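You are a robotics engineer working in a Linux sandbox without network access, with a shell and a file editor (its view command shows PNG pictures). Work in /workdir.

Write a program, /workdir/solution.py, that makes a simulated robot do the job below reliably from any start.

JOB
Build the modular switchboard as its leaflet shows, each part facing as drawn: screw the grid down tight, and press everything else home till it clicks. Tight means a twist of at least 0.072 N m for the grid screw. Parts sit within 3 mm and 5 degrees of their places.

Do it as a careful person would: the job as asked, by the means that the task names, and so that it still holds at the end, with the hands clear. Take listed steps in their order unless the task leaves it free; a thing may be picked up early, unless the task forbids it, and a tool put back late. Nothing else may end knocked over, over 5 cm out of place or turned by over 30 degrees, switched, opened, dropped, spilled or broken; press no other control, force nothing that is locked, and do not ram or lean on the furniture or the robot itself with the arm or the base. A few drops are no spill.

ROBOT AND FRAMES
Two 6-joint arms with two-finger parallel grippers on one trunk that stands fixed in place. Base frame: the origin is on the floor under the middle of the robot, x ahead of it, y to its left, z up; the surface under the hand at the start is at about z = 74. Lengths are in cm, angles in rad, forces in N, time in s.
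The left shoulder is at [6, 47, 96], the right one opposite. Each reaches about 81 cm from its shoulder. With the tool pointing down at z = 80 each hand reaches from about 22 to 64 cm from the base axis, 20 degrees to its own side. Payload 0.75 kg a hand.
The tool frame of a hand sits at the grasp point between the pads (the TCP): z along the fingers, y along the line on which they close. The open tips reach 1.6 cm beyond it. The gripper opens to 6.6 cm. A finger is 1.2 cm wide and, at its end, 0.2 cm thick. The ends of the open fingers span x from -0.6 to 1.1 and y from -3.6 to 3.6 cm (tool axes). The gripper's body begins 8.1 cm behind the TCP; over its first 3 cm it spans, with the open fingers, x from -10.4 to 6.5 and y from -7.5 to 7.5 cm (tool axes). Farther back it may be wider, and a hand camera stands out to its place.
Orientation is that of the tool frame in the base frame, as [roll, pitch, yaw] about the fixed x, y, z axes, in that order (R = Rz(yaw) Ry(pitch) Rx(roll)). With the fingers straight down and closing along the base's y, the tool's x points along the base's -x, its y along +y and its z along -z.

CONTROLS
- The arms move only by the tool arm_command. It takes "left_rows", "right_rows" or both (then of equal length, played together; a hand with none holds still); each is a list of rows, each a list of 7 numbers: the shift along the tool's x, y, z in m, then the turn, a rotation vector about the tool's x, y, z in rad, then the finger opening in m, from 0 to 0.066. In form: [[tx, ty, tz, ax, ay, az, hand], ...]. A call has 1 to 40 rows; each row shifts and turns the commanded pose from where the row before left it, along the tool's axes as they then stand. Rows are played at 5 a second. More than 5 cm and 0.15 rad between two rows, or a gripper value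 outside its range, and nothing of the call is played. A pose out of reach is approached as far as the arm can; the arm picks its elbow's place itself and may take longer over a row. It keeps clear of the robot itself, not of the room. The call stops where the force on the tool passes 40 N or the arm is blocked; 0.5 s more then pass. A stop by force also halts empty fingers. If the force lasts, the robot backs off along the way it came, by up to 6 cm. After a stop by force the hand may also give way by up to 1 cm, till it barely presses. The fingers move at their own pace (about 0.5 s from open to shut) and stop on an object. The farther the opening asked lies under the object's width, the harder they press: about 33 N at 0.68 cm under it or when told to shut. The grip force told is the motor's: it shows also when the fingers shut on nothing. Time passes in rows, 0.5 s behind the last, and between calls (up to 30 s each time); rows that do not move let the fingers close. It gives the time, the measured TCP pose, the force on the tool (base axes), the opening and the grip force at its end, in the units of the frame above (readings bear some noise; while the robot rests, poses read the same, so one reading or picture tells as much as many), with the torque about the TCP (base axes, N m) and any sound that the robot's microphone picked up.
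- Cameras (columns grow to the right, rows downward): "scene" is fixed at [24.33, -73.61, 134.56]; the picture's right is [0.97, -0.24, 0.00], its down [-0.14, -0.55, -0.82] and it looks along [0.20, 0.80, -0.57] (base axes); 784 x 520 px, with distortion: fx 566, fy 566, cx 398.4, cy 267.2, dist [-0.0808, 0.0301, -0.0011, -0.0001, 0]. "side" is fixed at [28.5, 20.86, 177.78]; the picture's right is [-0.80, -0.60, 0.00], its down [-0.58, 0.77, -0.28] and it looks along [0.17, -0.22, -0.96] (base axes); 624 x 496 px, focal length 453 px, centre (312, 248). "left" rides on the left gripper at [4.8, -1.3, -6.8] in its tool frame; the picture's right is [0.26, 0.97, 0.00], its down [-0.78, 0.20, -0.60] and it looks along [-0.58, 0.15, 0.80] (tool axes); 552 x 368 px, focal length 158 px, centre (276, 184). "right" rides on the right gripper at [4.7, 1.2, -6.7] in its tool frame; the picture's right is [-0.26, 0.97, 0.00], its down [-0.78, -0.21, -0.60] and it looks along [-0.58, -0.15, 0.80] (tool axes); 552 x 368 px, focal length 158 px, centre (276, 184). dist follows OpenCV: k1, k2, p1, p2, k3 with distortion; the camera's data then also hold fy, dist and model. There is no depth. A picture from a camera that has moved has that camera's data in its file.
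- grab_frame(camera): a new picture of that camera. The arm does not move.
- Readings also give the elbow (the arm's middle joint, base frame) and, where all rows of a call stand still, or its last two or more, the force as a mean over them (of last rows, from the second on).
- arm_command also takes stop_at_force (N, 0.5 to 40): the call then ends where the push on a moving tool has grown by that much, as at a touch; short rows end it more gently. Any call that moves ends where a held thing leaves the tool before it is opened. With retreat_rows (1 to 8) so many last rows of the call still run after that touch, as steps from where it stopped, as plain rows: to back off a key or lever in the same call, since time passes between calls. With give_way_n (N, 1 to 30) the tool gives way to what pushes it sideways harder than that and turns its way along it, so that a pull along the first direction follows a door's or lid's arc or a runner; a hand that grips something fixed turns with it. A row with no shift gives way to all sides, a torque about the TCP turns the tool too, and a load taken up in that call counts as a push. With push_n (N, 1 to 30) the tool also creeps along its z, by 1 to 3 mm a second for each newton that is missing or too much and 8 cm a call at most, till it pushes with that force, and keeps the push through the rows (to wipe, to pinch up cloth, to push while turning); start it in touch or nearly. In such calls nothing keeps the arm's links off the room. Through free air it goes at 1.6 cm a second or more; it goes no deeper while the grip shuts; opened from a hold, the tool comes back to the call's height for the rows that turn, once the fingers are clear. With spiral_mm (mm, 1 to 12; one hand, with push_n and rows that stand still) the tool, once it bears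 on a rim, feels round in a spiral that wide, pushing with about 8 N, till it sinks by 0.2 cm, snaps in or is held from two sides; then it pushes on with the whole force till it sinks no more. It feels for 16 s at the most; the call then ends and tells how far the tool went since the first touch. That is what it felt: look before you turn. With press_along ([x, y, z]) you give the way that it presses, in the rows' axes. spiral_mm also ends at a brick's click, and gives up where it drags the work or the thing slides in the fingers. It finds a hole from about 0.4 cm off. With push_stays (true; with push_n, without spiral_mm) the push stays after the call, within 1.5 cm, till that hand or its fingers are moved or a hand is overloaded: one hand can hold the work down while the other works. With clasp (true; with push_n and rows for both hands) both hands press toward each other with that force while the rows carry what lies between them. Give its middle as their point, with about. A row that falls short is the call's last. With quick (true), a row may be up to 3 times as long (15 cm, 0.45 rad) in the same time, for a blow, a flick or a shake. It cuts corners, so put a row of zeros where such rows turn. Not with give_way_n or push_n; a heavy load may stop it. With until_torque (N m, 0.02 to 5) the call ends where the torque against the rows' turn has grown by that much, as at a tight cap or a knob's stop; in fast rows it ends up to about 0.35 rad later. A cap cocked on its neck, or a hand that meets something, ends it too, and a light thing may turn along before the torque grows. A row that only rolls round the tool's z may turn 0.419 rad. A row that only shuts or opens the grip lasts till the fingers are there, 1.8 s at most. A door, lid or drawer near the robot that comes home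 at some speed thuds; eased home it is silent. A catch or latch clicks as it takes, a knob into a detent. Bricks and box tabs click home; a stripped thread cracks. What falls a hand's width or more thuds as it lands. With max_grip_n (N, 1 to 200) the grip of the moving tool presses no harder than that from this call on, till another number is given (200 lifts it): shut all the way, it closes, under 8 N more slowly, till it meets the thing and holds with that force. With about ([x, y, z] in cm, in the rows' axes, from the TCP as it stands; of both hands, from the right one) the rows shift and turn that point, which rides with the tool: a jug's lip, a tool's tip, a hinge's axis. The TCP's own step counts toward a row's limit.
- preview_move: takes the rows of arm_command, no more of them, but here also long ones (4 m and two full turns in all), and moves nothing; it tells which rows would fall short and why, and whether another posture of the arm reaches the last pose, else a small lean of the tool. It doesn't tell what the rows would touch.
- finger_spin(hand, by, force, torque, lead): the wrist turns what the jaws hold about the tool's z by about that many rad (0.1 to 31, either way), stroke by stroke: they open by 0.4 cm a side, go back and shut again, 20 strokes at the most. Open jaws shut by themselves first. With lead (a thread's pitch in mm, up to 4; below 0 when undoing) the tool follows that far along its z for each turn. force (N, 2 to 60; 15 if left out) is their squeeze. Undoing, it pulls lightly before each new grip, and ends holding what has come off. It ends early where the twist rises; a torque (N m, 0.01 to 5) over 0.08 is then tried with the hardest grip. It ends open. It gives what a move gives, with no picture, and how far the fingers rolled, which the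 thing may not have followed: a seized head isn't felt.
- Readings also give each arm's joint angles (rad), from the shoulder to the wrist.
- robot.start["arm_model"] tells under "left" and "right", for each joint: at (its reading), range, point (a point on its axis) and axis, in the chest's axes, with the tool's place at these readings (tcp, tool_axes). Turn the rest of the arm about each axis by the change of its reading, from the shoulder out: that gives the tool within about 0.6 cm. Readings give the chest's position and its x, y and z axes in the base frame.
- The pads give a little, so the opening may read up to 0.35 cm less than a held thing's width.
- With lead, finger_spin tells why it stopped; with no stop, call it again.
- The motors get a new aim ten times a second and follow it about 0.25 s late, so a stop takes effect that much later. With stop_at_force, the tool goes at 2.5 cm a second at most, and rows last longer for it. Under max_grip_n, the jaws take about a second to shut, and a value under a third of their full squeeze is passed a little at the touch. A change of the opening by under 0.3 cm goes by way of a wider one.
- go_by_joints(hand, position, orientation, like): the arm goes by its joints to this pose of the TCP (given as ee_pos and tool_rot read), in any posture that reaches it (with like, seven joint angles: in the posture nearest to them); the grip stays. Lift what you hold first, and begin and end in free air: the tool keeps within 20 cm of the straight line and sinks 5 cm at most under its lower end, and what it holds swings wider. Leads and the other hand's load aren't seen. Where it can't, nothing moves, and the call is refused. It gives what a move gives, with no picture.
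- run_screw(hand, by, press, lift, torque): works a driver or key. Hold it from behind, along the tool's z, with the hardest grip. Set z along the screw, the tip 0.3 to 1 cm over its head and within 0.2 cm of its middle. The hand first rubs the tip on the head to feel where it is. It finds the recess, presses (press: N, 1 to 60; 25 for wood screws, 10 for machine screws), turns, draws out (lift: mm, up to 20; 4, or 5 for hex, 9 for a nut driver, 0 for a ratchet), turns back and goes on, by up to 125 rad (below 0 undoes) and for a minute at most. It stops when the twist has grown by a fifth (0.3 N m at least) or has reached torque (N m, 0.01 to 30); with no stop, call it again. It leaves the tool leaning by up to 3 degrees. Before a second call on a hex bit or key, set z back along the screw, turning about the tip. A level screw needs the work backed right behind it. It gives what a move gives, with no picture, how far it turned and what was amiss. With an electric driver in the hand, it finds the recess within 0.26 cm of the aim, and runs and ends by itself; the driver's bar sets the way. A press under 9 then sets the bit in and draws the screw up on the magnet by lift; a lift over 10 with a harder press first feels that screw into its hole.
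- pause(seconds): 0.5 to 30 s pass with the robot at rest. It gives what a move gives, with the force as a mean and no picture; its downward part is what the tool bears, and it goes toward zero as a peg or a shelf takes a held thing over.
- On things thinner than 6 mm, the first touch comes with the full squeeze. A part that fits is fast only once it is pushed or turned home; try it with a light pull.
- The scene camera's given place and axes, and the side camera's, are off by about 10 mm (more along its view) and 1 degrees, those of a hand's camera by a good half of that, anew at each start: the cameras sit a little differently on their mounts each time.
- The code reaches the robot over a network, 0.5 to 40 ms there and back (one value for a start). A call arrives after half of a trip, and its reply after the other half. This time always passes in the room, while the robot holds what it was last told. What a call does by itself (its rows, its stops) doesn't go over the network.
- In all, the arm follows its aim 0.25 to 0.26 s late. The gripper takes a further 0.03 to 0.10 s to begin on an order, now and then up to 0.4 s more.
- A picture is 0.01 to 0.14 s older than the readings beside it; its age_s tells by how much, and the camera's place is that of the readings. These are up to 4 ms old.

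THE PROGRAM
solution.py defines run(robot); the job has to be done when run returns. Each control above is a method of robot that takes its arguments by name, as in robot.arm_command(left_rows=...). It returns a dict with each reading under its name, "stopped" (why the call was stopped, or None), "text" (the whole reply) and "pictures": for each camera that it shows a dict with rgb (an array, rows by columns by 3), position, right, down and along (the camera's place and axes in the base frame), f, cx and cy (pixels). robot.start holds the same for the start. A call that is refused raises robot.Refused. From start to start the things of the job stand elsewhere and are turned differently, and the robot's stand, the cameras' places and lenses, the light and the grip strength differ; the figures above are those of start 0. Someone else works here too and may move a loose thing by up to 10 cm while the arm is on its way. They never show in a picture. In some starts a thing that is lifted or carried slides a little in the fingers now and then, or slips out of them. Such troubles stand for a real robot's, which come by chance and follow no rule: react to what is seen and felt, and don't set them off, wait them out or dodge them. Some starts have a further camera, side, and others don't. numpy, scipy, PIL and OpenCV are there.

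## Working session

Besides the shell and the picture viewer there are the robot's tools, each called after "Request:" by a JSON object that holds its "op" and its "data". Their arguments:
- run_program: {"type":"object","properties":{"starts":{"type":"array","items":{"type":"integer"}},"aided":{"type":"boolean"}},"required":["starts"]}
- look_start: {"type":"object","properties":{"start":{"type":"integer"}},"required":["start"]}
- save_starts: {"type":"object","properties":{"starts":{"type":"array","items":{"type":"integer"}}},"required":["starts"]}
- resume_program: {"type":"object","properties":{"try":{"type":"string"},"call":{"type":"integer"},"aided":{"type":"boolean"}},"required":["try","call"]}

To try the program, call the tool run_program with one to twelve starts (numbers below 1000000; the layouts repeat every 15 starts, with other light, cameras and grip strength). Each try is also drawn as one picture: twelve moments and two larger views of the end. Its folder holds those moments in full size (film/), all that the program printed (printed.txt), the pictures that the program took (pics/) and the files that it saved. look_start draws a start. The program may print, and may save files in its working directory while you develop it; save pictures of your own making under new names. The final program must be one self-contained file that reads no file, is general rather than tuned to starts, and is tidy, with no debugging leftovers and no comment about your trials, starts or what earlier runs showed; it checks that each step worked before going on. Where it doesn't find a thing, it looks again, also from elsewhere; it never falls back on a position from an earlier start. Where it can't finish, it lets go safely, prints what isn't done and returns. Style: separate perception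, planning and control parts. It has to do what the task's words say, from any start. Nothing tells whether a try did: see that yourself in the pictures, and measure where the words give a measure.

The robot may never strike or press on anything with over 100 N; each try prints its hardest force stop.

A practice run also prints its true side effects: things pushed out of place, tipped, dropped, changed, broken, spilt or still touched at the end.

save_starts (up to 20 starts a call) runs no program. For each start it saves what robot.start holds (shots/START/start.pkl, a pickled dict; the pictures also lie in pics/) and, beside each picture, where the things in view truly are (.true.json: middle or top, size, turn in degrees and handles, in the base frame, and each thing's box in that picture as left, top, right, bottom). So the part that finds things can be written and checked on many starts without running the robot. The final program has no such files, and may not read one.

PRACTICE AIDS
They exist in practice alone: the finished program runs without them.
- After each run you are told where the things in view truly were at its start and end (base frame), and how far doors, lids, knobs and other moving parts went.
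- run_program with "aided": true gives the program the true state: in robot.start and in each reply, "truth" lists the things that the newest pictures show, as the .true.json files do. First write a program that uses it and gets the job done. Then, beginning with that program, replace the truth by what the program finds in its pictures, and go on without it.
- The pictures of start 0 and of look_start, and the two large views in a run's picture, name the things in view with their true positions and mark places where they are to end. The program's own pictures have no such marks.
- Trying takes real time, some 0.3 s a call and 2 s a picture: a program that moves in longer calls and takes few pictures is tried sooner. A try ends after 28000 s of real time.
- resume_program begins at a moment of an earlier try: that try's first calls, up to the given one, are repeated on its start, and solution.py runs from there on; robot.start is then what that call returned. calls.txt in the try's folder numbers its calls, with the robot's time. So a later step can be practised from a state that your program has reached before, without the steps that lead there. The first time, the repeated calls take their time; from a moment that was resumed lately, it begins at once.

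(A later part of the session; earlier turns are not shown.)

```bash
cd /workdir && sed -n 520,992p src/f_job.py
```

```text
        """Fetches a part for the seat; it changes hands or grasps on the mat where one grasp cannot do it."""
        for _ in range(10):
            parts = self.supply(seat.kind)
            part, carry = plan_carry(self.arms, parts, shift(z=seat.release) @ self.place_of(seat), self.things(), self.loose)
            if part.kind is ROCKER and part.evidence < 8 and not part.inspected and tilt_of(part.pose) < 0.5:
                self.inspect(part)
                continue
            say('PLAN', part.kind.name, pp(part.pose), carry.arm.side, carry.cost, carry.final or pp(carry.goal), 'tool', pp(part.pose @ carry.take @ FINGERS_DOWN), pp(carry.goal @ inverse(carry.held) @ FINGERS_DOWN))  #dbg
            if carry.final and part.kind.plate:
                self.use(carry.arm).opening = carry.opening
                self.travel(within_reach(carry.arm, shift(z=1.2) @ carry.goal @ inverse(carry.held)))
                self.sight_box()
                say('bearing', self.fit.found, self.fit.sought, pp(self.bearing @ self.place_of(seat)))  #dbg
            self.take(part, carry)
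            if carry.final:
                twist = turn(yaw_of(inverse(self.place_of(seat)) @ carry.goal) * Z)
                if seat.kind is SCREW:
                    self.plant(seat, carry.goal)
                else:
                    self.insert(seat, twist)
                seat.part = self.let_go(carry.goal if seat.kind is SCREW else self.place_of(seat) @ twist)
                return self.built.append(seat.part)
            self.set_down(carry.goal)
        raise Failure(f"the {seat.kind.name} cannot be brought to its seat")

    def offset_of(self, seat):
        """How far the part is seen to be off its seat. One that is not in it at all counts as loose again."""
        picture, _ = self.sight_box(seat.part)
        part, others = seat.part, [self.box, *self.parts(seat.part)]
        home = shift(z=seat.pose[2, 3] - part.pose[2, 3]) @ part.pose
        if length(self.arm.tool[:2, 3] - home[:2, 3]) > 3:
            self.view(apply(home, part.shape.high * Z), 13)
            picture, _ = self.sight_box(seat.part)
        fits = [locate([picture], Thing(part.shape, shift(z=rise) @ home), spread(0.08, 0.08, 0.3, 0.02, 0.02, 0.02),
                       (5, 3, 2), others) for rise in np.arange(0, seat.entry + 0.2, 0.45)]
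        fit = max(fits, key=lambda fit: fit.share + 0.1 * (fit is fits[0]))
        say('offset', [(f.found, f.sought) for f in fits], dd(difference(fit.pose, home)))  #dbg
        if fit.share < 0.4:
            self.unseat(seat, None)
        if seat.kind is GRID and fit.pose[2, 3] < home[2, 3] + 0.2:
            part.pose = shift(*fit.pose[:2, 3], home[2, 3]) @ turn(yaw_of(fit.pose) * Z)
        return fit.pose, difference(fit.pose, home)

    def unseat(self, seat, pose):
        part, seat.part = seat.part, None
        self.built.remove(part)
        self.loose.append(part)
        if pose is None:
            self.lose(part)
        else:
            part.pose = pose
        raise Failure(f"the {seat.kind.name} does not sit in its place")

    def touch(self, part, rise):
        """Sets both fingertips on the middle of a part that stands this high over its seat. Gives the tool's pose."""
        top = apply(part.pose, part.kind.patches[0][2] * Z) + rise * Z
        arm, arm.opening, tool = plan_press(self.arms, part, top, self.things(part))
        self.use(arm)
        self.travel(within_reach(arm, shift(z=2) @ tool))
        tool = self.sight_box(part)[1] @ tool
        arm.go(shift(z=0.9) @ tool, 0.2)
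        arm.settle(shift(z=0.9) @ tool)
        arm.go(shift(z=0.1) @ tool, 0.1)
        return tool

    def press(self, part, force, rise=0.0):
        self.touch(part, rise)  #final
        tool = self.touch(part, rise)  #dbg
        self.arm.push(force, 10)
        say('press', force, dd(difference(self.arm.tool, tool)), self.arm.force)  #dbg
        self.lift(2.5)

    def shuffle_in(self, seat):
        """Drags a plate that hangs on a rim with the fingertips till it drops in.

        The cover hangs by the end that has to move outwards, the grid by the end that has to move inwards.
        """
        for attempt in range(7):
            pose, offset = self.offset_of(seat)
            if offset[2] + 6 * abs(offset[3:5]).sum() < seat.entry - 0.33:
                return
            if attempt == 6 or length(offset[:2]) + 10 * abs(offset[5]) > 0.8:
                self.unseat(seat, pose)
            way = np.sign(offset[0]) * (-1) ** (attempt + 1) * X
            if length(offset[3:5]) > 1.2 * DEG:
                way = unit(np.cross(Z, offset[3:])) * (1 if seat.kind is COVER else -1)
            tool = shift(z=-0.4) @ self.touch(seat.part, offset[2])
            self.arm.follow([shift(*step * way) @ tool for step in np.linspace(-0.05, 0.6 + 0.1 * attempt, 14)])
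            say('drag', way, dd(difference(self.arm.tool, tool)), self.arm.force)  #dbg
            self.lift(2.5)

    def centre_grid(self):
        """Shifts the grid under its slack screws to the middle of the box; elsewhere the cover would jam the modules."""
        def misfit(offset):
            return (abs(offset[:2]) * [1, 0.8]).max() + 6 * abs(offset[5])

        for tolerance in (0.035, 0.04, 0.045, 0.05, 0.06):
            offset = self.sight_grid()
            if misfit(offset) < tolerance:
                return
            carry = plan_direct(self.arms, GRID, self.grid.pose, [self.grid.pose], self.things(self.grid))
            arm, goal = self.use(carry.arm), self.grid.pose @ carry.take
            arm.opening = carry.opening
            self.travel(within_reach(arm, shift(z=2) @ goal))
            goal = self.sight_box()[1] @ goal
            arm.go(goal, 0.2)
            arm.settle(goal)
            bias, start = self.grid_offset([self.sight_box()[0]]) - offset, arm.tool
            arm.grip(carry.width - 0.4)
            for attempt in range(8):
                rest = self.grid_offset([self.sight_box()[0]]) - bias
                rest[1] = offset[1] + difference(arm.tool, start)[1]  # the box's ends hardly show from here
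                if misfit(rest) < 0.015 + 0.003 * attempt:
                    break
                goal = nudged(goal, difference(arm.tool, goal) * [1, 1, 0, 0, 0, 1] - rest)
                arm.settle(goal, learn=False)
                say('nudge', dd(rest), dd(difference(arm.tool, start)), arm.force)  #dbg
            arm.grip(carry.opening)
            self.back_off()
        self.sight_grid()

    @property
    def all_latched(self):
        """Whether one more catch has been heard to take than to spring open since the last part was made fast."""
        return self.sounds["snap"] > self.sounds["pop"]

    def press_round(self, latest):
        """Presses on all that may have sprung out of its catch, the nearest first, till that has clicked again.

        The knob is left out, as a push on it unlatches the regulator that bears it.
        """
        seats = [seat for seat in self.seats if seat.part and seat.force and seat.kind is not KNOB
                 and (seat.pose[2, 3] > FLOOR or self.grid is None)]
        seats.sort(key=lambda seat: length(seat.pose[:2, 3] - latest.pose[:2, 3]))
        for factor, seat in [(1, seats[0]), *((1.6, seat) for seat in seats * 2)]:
            if not self.all_latched:
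                self.press(seat.part, factor * seat.force)

    def snap_home(self, seat):
        """Presses the part till it clicks, and then whatever was heard to spring out meanwhile."""
        for factor in (1, 1.7, 2.5):
            if self.all_latched or self.sounds["snap"] and seat.kind is KNOB:
                break
            pose, offset = self.offset_of(seat)
            if offset[2] > seat.entry - 0.15 or factor > 1 and offset[2] > 1.0:
                self.unseat(seat, pose)
            self.press(seat.part, factor * seat.force, max(offset[2] - 0.2, 0))
        if self.sounds["pop"]:
            self.press_round(seat)
        pose, offset = self.offset_of(seat)
        if length(offset[:3]) > (0.6 if self.all_latched else 0.2):
            self.unseat(seat, pose)
        self.sounds.clear()

    def pinch(self, seat, grasp, force=200):
        """Shuts the fingers over a screw. Gives the width of what they hold."""
        arm = self.arm
        goal = self.sight_box(seat.part)[1] @ grasp
        arm.settle(shift(z=0.9) @ goal)
        for _ in range(5):
            arm.settle(goal, learn=False)
            if length(difference(arm.tool, goal)[:3] * [1, 1, 2]) < 0.12:
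                break
        self.d = difference(arm.tool, goal)  #dbg
        arm.grip(0, max_grip_n=force)
        return arm.width

    def spin(self, seat, grasp):
        """Turns a screw by one stroke of the wrist, the last ones with a light grip. Tells whether it was met."""
        arm, angle = self.arm, 0
        met = 0.45 < self.pinch(seat, grasp, 200 if seat.turned < THREAD / 2 else 9) < 1.05
        if met:
            before = arm.q[5]
            arm.roll(STROKE, until_torque=0.2)
            angle = abs(arm.q[5] - before)
            resists = arm.stopped or arm.width < EMPTY
            seat.turned += max(angle, STROKE / 2) + 2 * STROKE * bool(resists and seat.turned > 0.7 * THREAD)
        say('stroke', self.d[:3], angle, bool(arm.stopped), 'w', arm.width, arm.force[2], arm.torque[2], screws_truth(self))  #dbg
        arm.grip(SCREW_OPENING)
        self.lift(1.3)
        arm.roll(-angle)
        return met

    def run_down(self, seat):
        """Spins the screw in till the fingers shut on nothing just over its seated head, and leaves it slack."""
        arm, start = plan_turning(self.arms, [*seat.pose[:2, 3], GRID_TOP + 0.13])
        grasp, misses = start @ shift(-0.15), 0
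        self.use(arm).opening = SCREW_OPENING
        self.travel(within_reach(arm, shift(z=1.8) @ grasp))
        for extra in range(0, 10, 2):
            while seat.turned < THREAD + extra * STROKE:
                misses += not self.spin(seat, grasp)
                if misses > 3 and not seat.turned:
                    self.unseat(seat, None)
                if misses > 3:
                    raise Failure("the fingers miss the screw's head")
            proud = self.pinch(seat, shift(z=0.47) @ grasp) > 2 * EMPTY
            say('proud', arm.width, self.d[:3])  #dbg
            arm.grip(SCREW_OPENING)
            self.lift(1.0)
            if not proud:
                seat.part.pose = seat.pose
                arm.roll(SLACK)
                self.pinch(seat, start @ turn(SLACK * Z) @ shift(-0.15))
                arm.roll(-SLACK, 0.15)
                say('slack', arm.width, screws_truth(self))  #dbg
                arm.grip(SCREW_OPENING)
                return self.lift(2.5)
        seat.turned = 0
        self.unseat(seat, seat.part.pose)

    def fasten(self, seat):
        if seat.kind.plate:
            self.shuffle_in(seat)
        if seat.force:
            self.snap_home(seat)
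        if seat.kind is SCREW:
            self.run_down(seat)

    def install(self, seat):
        if seat.part is None:
            self.bring(seat)
        self.fasten(seat)
        seat.done = True

    def feel_down(self, place):
        """Lowers a load that hangs in the fingers in an unknown way till it touches the mat, and leaves it there."""
        arm = self.arm
        tool = place @ inverse(arm.load.pose)
        self.travel(within_reach(arm, shift(z=min(arm.load.shape.radius, 14)) @ tool))
        drop = -arm.tool[2, :3] * (apply(arm.tool, FINGERTIP)[2] - apply(place, arm.load.shape.corners())[:, 2].min() - 0.5)
        arm.play([np.r_[drop / 30, 0, 0, 0]] * 30, stop_at_force=12)
        self.loose.append(self.let_go(place))
        self.lose(self.loose[-1])


class Driving:
    """One hand turns a screw with the upright screwdriver while the other one's camera guides its tip."""

    HOVER, PRESS = 0.8, -0.7  # the heights over the head at which the tip is aimed

    def __init__(self, workplace, seat):
        self.workplace, self.screw = workplace, seat.part
        self.arm, self.watcher = workplace.arms
        self.head = apply(seat.pose, SCREW.shape.high * Z)
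        self.views = []  # the watcher's poses, each with a picture without the screwdriver

    def pose(self, heading, rise):
        return driving_pose(self.arm, self.arm.load.pose, self.head + rise * Z, heading)

    def picture_from(self, view):
        if length(difference(view, self.watcher.tool)) > 0.5:
            self.workplace.travel(view)
        return self.workplace.sight_box(self.screw)[0]

    def post_watcher(self):
        """Holds the screwdriver high over the screw while the watcher finds its places and sees the bare head."""
        workplace, arm = self.workplace, self.arm
        arm.move_joints(arm.calibration.joints(self.pose(0.6 * SWING[0], 11)))
        workplace.arm, workplace.keep_out = self.watcher, driving_room(arm, self.head)
        self.watcher.grip(0.5)
        views = plan_watching(self.watcher, self.watcher.picture(), self.head, [*workplace.things(), Thing(CLUTTER)])
        self.views = [(view, self.picture_from(view)) for view in views]
        fit = locate([picture for _, picture in self.views], self.screw, spread(0.06, 0.06, 0.1, *[1e-3] * 3), (3, 2))
        self.head = apply(fit.pose, SCREW.shape.high * Z)
        say('head', self.head, fit.found, fit.sought, [np.round(p.eye - self.head) for _, p in self.views])  #dbg

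    def aim(self, heading, rise):
        """Brings the tip over the head by sight. Gives the hold with which the arm has to reckon at this heading."""
        arm = self.arm
        for _ in range(7):
            goal = self.pose(heading, rise)
            arm.go(goal, 0.3)
            for _ in range(2):
                arm.settle(goal)
            self.views.reverse()
            sights = [(self.picture_from(view), background) for view, background in self.views]
            expected = arm.tool @ arm.load.pose
            seen = locate_driver(sights, expected, 0.8 + 0.75 * rise)
            snap('obs', self.workplace, expected)  #dbg
            if seen is None:
                raise Failure("the screwdriver's tip is not to be seen")
            say('tip', heading, rise, dd(difference(seen, expected)), seen[:3, 3] - self.head, trace_blade.seen[1], self.workplace.fit.found, self.workplace.fit.sought)  #dbg
            arm.load.pose = inverse(arm.tool) @ seen
            if rise == self.HOVER and length(seen[:2, 3] - self.head[:2]) < 0.5 and tilt_of(seen) < 0.03:
                return arm.load.pose
            rise = max(rise / 2, self.HOVER)
        raise Failure("the screwdriver's tip does not come over the screw")

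    def swing(self, headings, rise, holds):
        """Swings the hand round the tip. Gives the twist that the arm reads at the end."""
        arm, poses = self.arm, []
        for heading in headings:
            share = (heading - SWING[0]) / (SWING[-1] - SWING[0])
            arm.load.pose = nudged(holds[0], share * difference(holds[-1], holds[0]))
            poses.append(self.pose(heading, rise))
        arm.follow(poses)
        return arm.twist_about(self.head)

    def stroke(self, holds, friction):
        """Sets the tip into the recess and turns in small steps till the screw is tight. Gives the twist at the end."""
        arm, width = self.arm, self.arm.width
        for _ in range(3):
            arm.settle(self.pose(SWING[0], 0.3))
            if length((arm.tool @ arm.load.pose)[:2, 3] - self.head[:2]) < 0.06:
                break
        arm.go(self.pose(SWING[0], self.PRESS), 0.04)
        twists = [0, 0]
        for heading, free in zip(SWING[1:], friction):
            twists = [*twists[-2:], self.swing([heading], self.PRESS, holds) - free]
            say('  turn', heading, np.array(twists), (arm.tool @ arm.load.pose)[:3, 3] - self.head, arm.width, arm.force[2], screws_truth(self.workplace, True))  #dbg
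            if np.mean(twists) > TIGHT or arm.width < width - 0.05:
                break
        slips = arm.width < width - 0.05
        twist = np.mean(twists[1:] if slips else twists)
        self.swing([min(heading + 0.03, SWING[0])], self.PRESS, holds)
        arm.go(shift(z=self.HOVER + 0.4) @ arm.tool, 0.06)
        if slips and twist < TIGHT:
            raise Failure("the screwdriver slips in the fingers")
        self.swing(SWING[SWING >= heading][::-1], self.HOVER, holds)
        return twist

    def tighten(self):
        """Gives the twist that the screw has taken, over what the arm's friction shows in a swing through the air."""
        self.post_watcher()
        first = self.aim(SWING[0], 3.2)
        friction = [self.swing([heading], self.HOVER, [first]) for heading in SWING[1:]]
        say('friction', np.array(friction))  #dbg
        friction = np.polyval(np.polyfit(SWING[1:], friction, 4), SWING[1:])
        last = self.aim(SWING[-1], self.HOVER)
        self.swing(SWING[::-1], self.HOVER, [first, last])
        drift = None
        for _ in range(10):
            first = self.aim(SWING[0], self.HOVER)
            drift = difference(last, first) if drift is None else drift
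            twist = self.stroke([first, nudged(first, drift)], friction)
            if twist > TIGHT:
                return twist
        raise Failure("the screw does not get tight")


class Job(Builder):
    """Goes through the leaflet's steps, and tries again where one of them fails."""

    def __init__(self, robot):
        super().__init__(robot)
        self.progress = 0

    def steps(self):
        """What is to be done, in words and as functions."""
        steps, screws = [("find the parts", self.survey)], [seat for seat in self.seats if seat.kind is SCREW]
        for seat in self.seats:
            steps.append((f"fit the {seat.kind.name}", functools.partial(self.install, seat)))
            if seat is screws[-1]:
                steps.append(("centre the grid", self.centre_grid))
                steps += [("tighten a grid screw", functools.partial(self.tighten, screw)) for screw in screws]
                steps.append(("put the screwdriver back", self.return_driver))
        return steps

    def take_driver(self, holds):
        """Takes the screwdriver in the best of these holds. Tells whether any of them is possible."""
        driver, = self.supply(DRIVER)
        carry = plan_handling(self.arms[0], driver.pose, holds, self.things(driver))
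        if np.isfinite(carry.cost):
            say('PLAN driver', carry.cost, driver.pose[:3, 3], carry.held[:3, 2:].T, carry.arm.calibration.joints(carry.goal @ carry.take))  #dbg
            driver.pose = carry.goal
            self.take(driver, carry)
        return np.isfinite(carry.cost)

    def raise_driver(self):
        """Takes the screwdriver across the fingers, by way of the empty rack where it lies far off, and stands it up."""
        arm = self.use(self.arms[0])
        if not arm.load and not self.take_driver(WORKING_HOLDS):
            if self.take_driver(FAR_HOLDS):
                self.set_down(plan_laying(arm, [DRIVER_RELAY], self.things()))
            if not self.take_driver(WORKING_HOLDS):
                raise Failure("the hand cannot take the screwdriver where it lies")
        if arm.linkage.posture > 0:
            self.travel(arm.calibration.tool(arm.station(1.1)))
            arm.move_joints(arm.station(-0.6))
        else:
            arm.go(within_reach(arm, shift(z=4) @ arm.tool), 0.4)

    def level_driver(self):
        """Sends the watching hand away and bends the other one's wrist down again."""
        arm = self.arms[0]
        if self.keep_out or arm.q[4] < 0.2:
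            self.use(arm)
            self.keep_out = []
            if arm.q[4] < -0.4:
                self.lift(3)
            arm.move_joints(arm.station(-0.6))
            arm.move_joints(arm.station(1.1))

    def tighten(self, seat):
        self.raise_driver()
        print(f"A grid screw took a twist of {Driving(self, seat).tighten():.2f} N m.")

    def return_driver(self):
        """Lays the screwdriver back into its rest; by way of the empty rack, for another hold, where that is far off."""
        arm = self.arms[0]
        self.level_driver()
        for _ in range(3):
            if arm.load:
                self.check_hold(arm.picture())
                self.set_down(plan_laying(arm, [self.driver_home, DRIVER_RELAY], self.things()))
                self.confirm(self.loose[-1], arm.picture())
            driver, = self.supply(DRIVER)
            if length(apply(driver.pose, [0 * Z, HANDLE * Z]) - apply(self.driver_home, [0 * Z, HANDLE * Z])).max() < 2.5:
                return self.sight_grid()
            carry = plan_handling(arm, shift(z=0.35) @ self.driver_home, FAR_HOLDS, self.things(driver))
            if np.isinf(carry.cost) or not (self.take_driver([carry.held]) or self.take_driver(FAR_HOLDS)):
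                break
        raise Failure("the screwdriver does not get back into its rest")

    def recover(self):
        """Frees the working hand after a step has failed."""
        for arm in self.arms:
            if arm.opening == 0:
                arm.grip(0 if arm.load else arm.width + 0.6)
            if arm.load and arm.width < EMPTY:
                self.lost.append((arm.load.kind, arm.tool[:3, 3]))
                arm.load = None
        self.level_driver()
        arm = self.arm
        if arm and not arm.load:
            self.lift(np.clip(8 - apply(arm.tool, FINGERTIP)[2], 0, 4))
        if arm and arm.load:
            if arm.load.kind is DRIVER:
                place = plan_laying(arm, [self.driver_home, DRIVER_RELAY], self.things())
            else:
                place = plan_set_down(arm, self.things())
            try:
                self.set_down(place)
            except Failure:
                if not arm.load or arm.width < EMPTY:
                    raise
                self.feel_down(place)

    def persist(self, step, attempts=8):
        for attempt in range(attempts):
            try:
                if attempt:
                    self.recover()
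                return step()
            except Failure as failure:
                say('FAILURE', failure)  #dbg
                if attempt == attempts - 1:
                    raise

    def build(self):
        for _, step in self.steps():  #final
        for _, step in self.steps()[self.progress:]:  #dbg
            if not checkpoint(self): self.progress += 1; continue  #dbg
            self.persist(step)
            self.progress += 1

    def withdraw(self):
        """Puts down whatever is still held and takes the hand out of the way."""
        for step in (self.recover, self.recover, lambda: self.travel(self.arm.rest)) if self.arm else ():
            with contextlib.suppress(Failure):
                step()


def run(robot):
    job = Job(robot)  #final
    job = restored(robot) or Job(robot)  #dbg
    try:
        job.build()
        print("The switchboard is built.")
    except Failure as failure:
        print(f"Stopped because {failure}. Not done: " + ", ".join(name for name, _ in job.steps()[job.progress:]))
    job.withdraw()
```

```bash
cd /workdir && cat src/e_control.py && cat dev/harness.py && cat dev/build.py
```

```text
# ======================================================================================
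# Control
# ======================================================================================


def camera_pose(shot):
    pose = shift(*shot["position"])
    pose[:3, :3] = Rotation.from_matrix(np.array([shot["right"], shot["down"], shot["along"]]).T).as_matrix()
    return pose


class Arm:
    """Moves one arm in the work frame, and makes up for the sag and the friction of its soft joints."""

    SAG = np.array([0, -11.2, -7.6, -7, -2.4, 0]) / 1000
    FRICTION = np.array([2, 4.5, 4, 3.3, 3.4, 3.2]) / 1000
    LOAD_FRICTION = np.array([0, 5.7, 4, 0, 2, 0]) / 1000

    def __init__(self, robot, side, sounds):
        self.robot, self.side, self.sounds = robot, side, sounds
        self.linkage = Linkage(robot.start, side)
        self.read(robot.start)
        mount = inverse(self.linkage.pose(self.q)) @ camera_pose(robot.start["pictures"][side])
        self.calibration = Calibration(self.linkage, mount)
        self.aim = self.q  # what the motors were last told; None where the robot has changed that by itself
        self.trim = np.zeros(6)
        self.opening = WIDEST
        self.load = None  # what the hand holds, placed in the tool's frame
        self.holds = []  # the poses in which to expect it there
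        self.purchase = None  # the pose in which it was meant to be held

    def read(self, reply):
        pose = shift(*reply[self.side + "_ee_pos"])
        pose[:3, :3] = Rotation.from_euler("xyz", reply[self.side + "_tool_rot"]).as_matrix()
        self.linkage.posture = -1 if reply[self.side + "_joint angles"][5] < 0 else 1
        self.q = self.linkage.joints(pose)
        self.width = reply[self.side + "_width"]
        self.force, self.torque = (np.array(reply[self.side + name]) for name in ("_contact_force", "_ft_torque"))
        self.stopped = reply.get("stopped")
        self.sounds.update((reply.get("heard") or "").replace(",", " ").split())
        self.reply = reply  #dbg
        if reply.get("heard") or self.stopped or 'out of reach' in reply['text']: report(self, '  !')  #dbg

    @property
    def tool(self):
        return self.calibration.tool(self.q)

    @property
    def rest(self):
        """A pose on the arm's own side, out of the other arm's way."""
        return self.calibration.base @ shift(*self.linkage.shoulder + [29, 0, 10]) @ FINGERS_DOWN

    def station(self, bend):
        """Joint angles with room for the wrist to bend up or down like this, on the way from the shoulder to the box."""
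        outward = -apply(self.calibration.base, self.linkage.shoulder)
        return np.array([self.linkage.sense * np.arctan2(outward[1], outward[0]), 0, 2.06, 0, bend, 0])

    @property
    def slide(self):
        """How far the load has slid out from between the pads."""
        return (apply(inverse(self.load.pose), PAD) - apply(inverse(self.purchase), PAD))[2]

    def twist_about(self, point):
        """The torque on the tool about the upright through the point, in N m."""
        return (self.torque + np.cross(self.tool[:3, 3] - point, self.force) / 100)[2]

    def body(self):
        """Points on the hand and on what it holds, with their margins."""
        points, margins = hand_points(max(self.width, self.opening), self.calibration.mount)
        if self.load:
            held = apply(self.load.pose, self.load.shape.surface())
            points, margins = np.r_[points, held], np.r_[margins, np.zeros(len(held))]
        return points, margins

    def aims(self, joints):
        """The aims that draw the joints through these angles; the first one only takes up the slack."""
        at, aims = self.q, []
        for q in joints:
            levers = self.linkage.weight_levers(q)
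            pull = np.clip((q - at) / 0.001, -1, 1)
            lead = self.trim + self.SAG * levers + pull * (self.FRICTION + self.LOAD_FRICTION * abs(levers))
            aims += [q + lead] if aims else [at + lead, q + lead]
            at = np.where(abs(pull) < 1, at, q)
        return aims

    def play(self, steps, **options):
        """Sends rows for these steps in the tool's axes."""
        rows = [[*np.round(np.divide(step, [100, 100, 100, 1, 1, 1]), 7).tolist(), self.opening / 100] for step in steps]
        for first in range(0, len(rows), 40):
            try:
                self.read(self.robot.arm_command(**{self.side + "_rows": rows[first:first + 40]}, **options))
            except self.robot.Refused as refusal:
                self.aim = None
                raise Failure("the robot refused a move") from refusal
            if self.stopped or "push_n" in options:
                self.aim = None
                return

    def follow(self, tools):
        """Runs through the tool poses, one in each row."""
        self.follow_joints(self.calibration.joints(np.array(tools)))

    def follow_joints(self, joints):
        if self.aim is None:
            self.settle(self.tool, learn=False)
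        aims, steps = self.aims(joints), []
        for before, after in itertools.pairwise(map(self.linkage.pose, [self.aim, *aims])):
            step = difference(inverse(before) @ after, shift())
            count = int(max(length(step[:3]) / 4.9, length(step[3:]) / 0.149)) + 1
            steps += [np.r_[apply(turn(-step[3:] * i / count), step[:3]), step[3:]] / count for i in range(count)]
        self.aim = aims[-1]
        self.play(steps)
        if self.stopped:
            raise Failure("the arm was stopped on its way")

    def settle(self, goal, learn=True):
        """Goes the last millimetres to a pose, by an aim that does not build on earlier ones."""
        aim = self.aims([self.calibration.joints(goal)])[-1]
        pose = self.linkage.pose(aim)
        try:
            self.read(self.robot.go_by_joints(hand=self.side, position=pose[:3, 3].tolist(),
                                              orientation=Rotation.from_matrix(pose[:3, :3]).as_euler("xyz").tolist(),
                                              like=np.insert(aim, 2, 0).tolist()))
            self.aim = self.q if self.stopped else aim
        except self.robot.Refused:
            self.aim = self.q if self.aim is None else self.aim
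            self.follow([goal])
        if learn and length(goal[:3, 3] - self.tool[:3, 3]) < 0.4:
            self.trim = np.clip(self.trim + 0.15 * (self.calibration.joints(goal) - self.q), -0.008, 0.008)

    def go(self, goal, pace=1.0):
        self.follow(sweep(self, self.tool, goal, pace))

    def travel(self, goal, things):
        self.follow(route(self, goal, things))
        self.settle(goal)

    def move_joints(self, goal):
        """Turns all joints evenly to these angles."""
        self.follow_joints(np.linspace(self.q, goal, int(abs(goal - self.q).max() / 0.09) + 2)[1:])

    def wait(self):
        self.read(self.robot.pause(seconds=0.5))

    def grip(self, opening, rows=3, **options):
        self.opening = float(np.clip(opening, 0, WIDEST))
        self.play(np.zeros((rows, 6)), **options)

    def push(self, force, rows, **options):
        """Presses straight down."""
        self.play(np.zeros((rows, 6)), push_n=force, press_along=(-self.tool[2, :3]).tolist(), **options)

    def roll(self, angle, rate=0.4, **options):
        """Turns the last joint alone."""
        if self.aim is None:
            self.settle(self.tool, learn=False)
        count = int(abs(angle) / rate) + 1
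        self.aim = self.aim + self.linkage.sense * angle * np.eye(6)[5]
        self.play([np.eye(6)[5] * angle / count] * count, **options)

    def picture(self):
        shot = self.robot.grab_frame(camera=self.side)["pictures"][self.side]
        return Picture(shot, self.q, self.width, self.calibration.mount, self.calibration.camera(self.q)[0])
import pickle as _pk, time as _time, traceback as _tb, json as _json, glob as _glob, os as _os
np.set_printoptions(precision=2,suppress=True,linewidth=220)
_LOG=[];_SAY=[None];OPT={}
def say(*a):
    if a and isinstance(a[0],str) and a[0]=='FAILURE':
        OPT['fails']=OPT.get('fails',99)-1
        if OPT['fails']<0: say('LAST FAILURE',a[1]);raise SystemError('too many failures')
    a=[round(float(x),2) if isinstance(x,(float,np.floating)) else x for x in a]
    s=' '.join(' '.join(map(str,a)).replace('[ ','[').split())
    if _SAY[0] is None: print(f'[{len(_LOG)}]',s)
    elif _SAY[0]:
        with open(_SAY[0],'a') as f: print(f'[{len(_LOG)}]',s,file=f)
def pp(T): return 'None' if T is None else f'{T[:3,3]} y{np.degrees(yaw_of(T)):.1f} t{np.degrees(tilt_of(T)):.1f}'
def dd(d): return '<'+' '.join(f'{v*100:.0f}' for v in d[:3])+'|'+' '.join(f'{v:.1f}' for v in np.degrees(d[3:]))+'>'
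def report(arm,tag,goal=None):
    r=arm.reply
    extra=[l.replace('; the commanded pose is now the measured one','')[:130] for l in r['text'].split('\n') if not l.startswith(('left_','right_','chest','clock','truth','stops so')) and 'joints allow' not in l]
    if _SAY[0] and 'torque grew' not in str(extra): say(tag,'w',arm.width,*extra)
class Recorder:
    def __init__(s,robot): s.robot=robot;s.start=robot.start;s.Refused=robot.Refused;s.f=open('log.pkl','wb');_pk.dump(('start',{},dict(robot.start)),s.f);s.truth=robot.start.get('truth');s.last=robot.start;s.moved=0
    def __getattr__(s,name):
        def call(**kw):
            key=next((k for k in kw if k.endswith('_rows')),None);drop=name=='arm_command' and OPT.get('armed') and len(kw[key])>7
            if drop:
                rows=[list(x) for x in kw[key]];k=int(OPT['dice'].integers(0,len(rows)-2));w=OPT.pop('armed')
                for x in rows[k:]: x[6]=min(w+1.2,6.6)/100
                kw[key]=rows[:k+4]+[[0]*6+[rows[-1][6]]]*3;say('DROP at row',k,'of',len(rows))
            try:
                r=getattr(s.robot,name)(**kw)
                if drop: r=dict(r,stopped='dev drop')
            except s.robot.Refused as e:
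                _LOG.append(name);_pk.dump((name,kw,str(e)),s.f);say('REFUSED',name,str(e)[:150]);raise
            q=dict(r)
            if q.get('pictures'): q['pictures']={k:dict(v,rgb=cv2.imencode('.png',np.asarray(v['rgb'],np.uint8))[1]) for k,v in q['pictures'].items()}
            if r.get('truth'): s.truth=r['truth']
            _LOG.append(name);_pk.dump((name,kw,q),s.f);s.f.flush()
            if name!='grab_frame': s.last=r;s.moved=len(_LOG)
            if s.last['clock']>OPT.get('clock',1e9): raise SystemError('time is up')
            return r
        return call
class _P(_pk.Pickler):
    def persistent_id(s,o):
        if isinstance(o,Recorder): return 'robot'
        if isinstance(o,(Kind,Shape)):
            for k,v in globals().items():
                if v is o: return k
                if isinstance(v,Kind) and v.shape is o: return k+'.shape'
        if isinstance(o,type) and globals().get(o.__name__) is o and o is not Rotation: return o.__name__
    def reducer_override(s,o):
        if type(o) in (Job,Builder,Arm,Linkage,Calibration,Thing,Part,Seat,Fit,Picture): return (object.__new__,(type(o),),o.__dict__)
        return NotImplemented
class _Q(_P):
    def persistent_id(s,o):
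        if isinstance(o,(Fit,Picture)) or any(o is x for x in s.drop): return 'none'
        return _P.persistent_id(s,o)
def snap(tag,J,x=None):
    if not _SAY[0] and 'snapfile' not in OPT: return
    import io;b=io.BytesIO();q=_Q(b);q.drop=[a.calibration.views for a in J.arms]+[a.reply for a in J.arms];q.dump((J,x))
    with open(OPT.get('snapfile','snaps.pkl'),'ab') as f: _pk.dump((J.arms[0].robot.__dict__.get('i',len(_LOG)),tag,b.getvalue()),f)
def keep(tag,x,P,J):
    if _SAY[0]:
        Q=[dict(p.__dict__,rgb=cv2.imencode('.png',np.uint8(np.clip(p.rgb+.5,0,255)))[1],fingers=cv2.imencode('.png',np.uint8(p.fingers))[1]) for p in P]
        with open(f'{tag}{len(_LOG)}.pkl','wb') as f: _P(f).dump((x,Q,J,J.arms[0].robot.truth))
def kept(f):
    x,Q,J,T=load_state(f,None);P=[]
    for q in Q: p=object.__new__(Picture);p.__dict__.update(q,rgb=np.float32(cv2.imdecode(q['rgb'],1)),fingers=cv2.imdecode(q['fingers'],0)>0);P.append(p)
    return x,P,J,T
Linkage.posture=1
def load_state(f,robot):
    u=_pk.Unpickler(open(f,'rb'));u.persistent_load=lambda k:robot if k=='robot' else eval(k);return u.load()
def checkpoint(J):
    i=J.progress
    if 'n' not in OPT: OPT['n']=start_number(J.arms[0].robot) if isinstance(OPT.get('skip'),dict) else None
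    sk=OPT.get('skip',())
    if i in (sk.get(OPT['n'],()) if isinstance(sk,dict) else sk): return False
    say('SEAT',i,J.steps()[i][0],'call',J.arms[0].robot.moved,'t',J.arms[0].robot.last['clock'])
    with open(f'state{i}.pkl','wb') as f: _P(f).dump(J)
    if i>=OPT.get('until',99): raise SystemError('until')
    return True
def screws_truth(J,new=False):
    R=J.arms[0].robot
    if not R.truth or (new and not OPT.get('watch')): return ''
    if new: J.arm.picture();snap('obs',J,J.arms[0].tool@J.arms[0].load.pose)
    return [(t['yaw'],t['centre'][2]) for t in R.truth if t['name']=='grid screw' and t['centre'][2]>78]
def start_number(robot):
    for f in _glob.glob('/workdir/shots/*/pics/*scene.json'):
        if length(np.subtract(_json.load(open(f))['position'],robot.start['pictures']['scene']['position']))<.02: return int(f.split('/')[3])
def restored(robot):
    if robot.start['clock']>1:
        J=load_state('/workdir/runs/'+OPT['state'],robot);J.__class__=Job
        if 'keep_out' not in J.__dict__:
            J.keep_out=[];J.driver_home=shift(15.25,5.8)@DRIVER_LYING;J.loose.append(Part(DRIVER,J.driver_home));n=sum(s.done for s in J.seats);J.progress=n+1+3*(n>5)
        J.__dict__.setdefault('dice',np.random.default_rng(0));J.sounds=collections.Counter()
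        for a in J.arms: a.read(robot.start);a.sounds=J.sounds
        for s,t in zip(J.seats,leaflet()): s.entry,s.release,s.force,s.pose=t.entry,t.release,t.force,t.pose
        J.progress=OPT.get('progress',J.progress)
        return J
_take=Builder.take
def _take_and_drop(J,part,carry):
    _take(J,part,carry);OPT.setdefault('dice',np.random.default_rng(int(abs(J.arms[0].robot.start['pictures']['scene']['position'][0])*1000)+OPT.get('seed',0)))
    if OPT['dice'].random()<OPT.get('drop',0) and part.kind not in OPT.setdefault('dropped',[]): OPT['armed']=J.arm.width;OPT['dropped'].append(part.kind)
Builder.take=_take_and_drop
_run=globals().get('run')
def run(robot):
    _SAY[0]='say.txt';t=_time.time();c=_time.process_time();R=Recorder(robot)
    try: globals().get('experiment',_run)(R)
    except SystemError as e: say(e)
    except Exception: say(_tb.format_exc());print(_tb.format_exc()[-400:])
    say('END clock',R.last['clock'],'real',_time.time()-t,'cpu',_time.process_time()-c,'MB',__import__('resource').getrusage(0).ru_maxrss//1000)
import sys,glob,re
def build(extra=None,final=False):
    parts=[open(f).read().rstrip('\n')+'\n' for f in sorted(glob.glob('/workdir/src/[a-z]_*.py'))]
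    s='\n\n'.join(parts)
    if final: s=''.join(l.replace('  #final','') for l in s.splitlines(True) if '#dbg' not in l)
    else:
        s=''.join(l for l in s.splitlines(True) if '#final' not in l)
        s+='\n\n'+open('/workdir/dev/harness.py').read()
        for e in extra or []: s+='\n\n'+(f'OPT.update({e})' if '=' in e else open(e).read())
    return s
if __name__=='__main__':
    a=sys.argv[1:]
    s=build(final=True) if a==['final'] else build(a)
    compile(s,'solution.py','exec');open('/workdir/solution.py','w').write(s);print(len(s.splitlines()),'lines')
```

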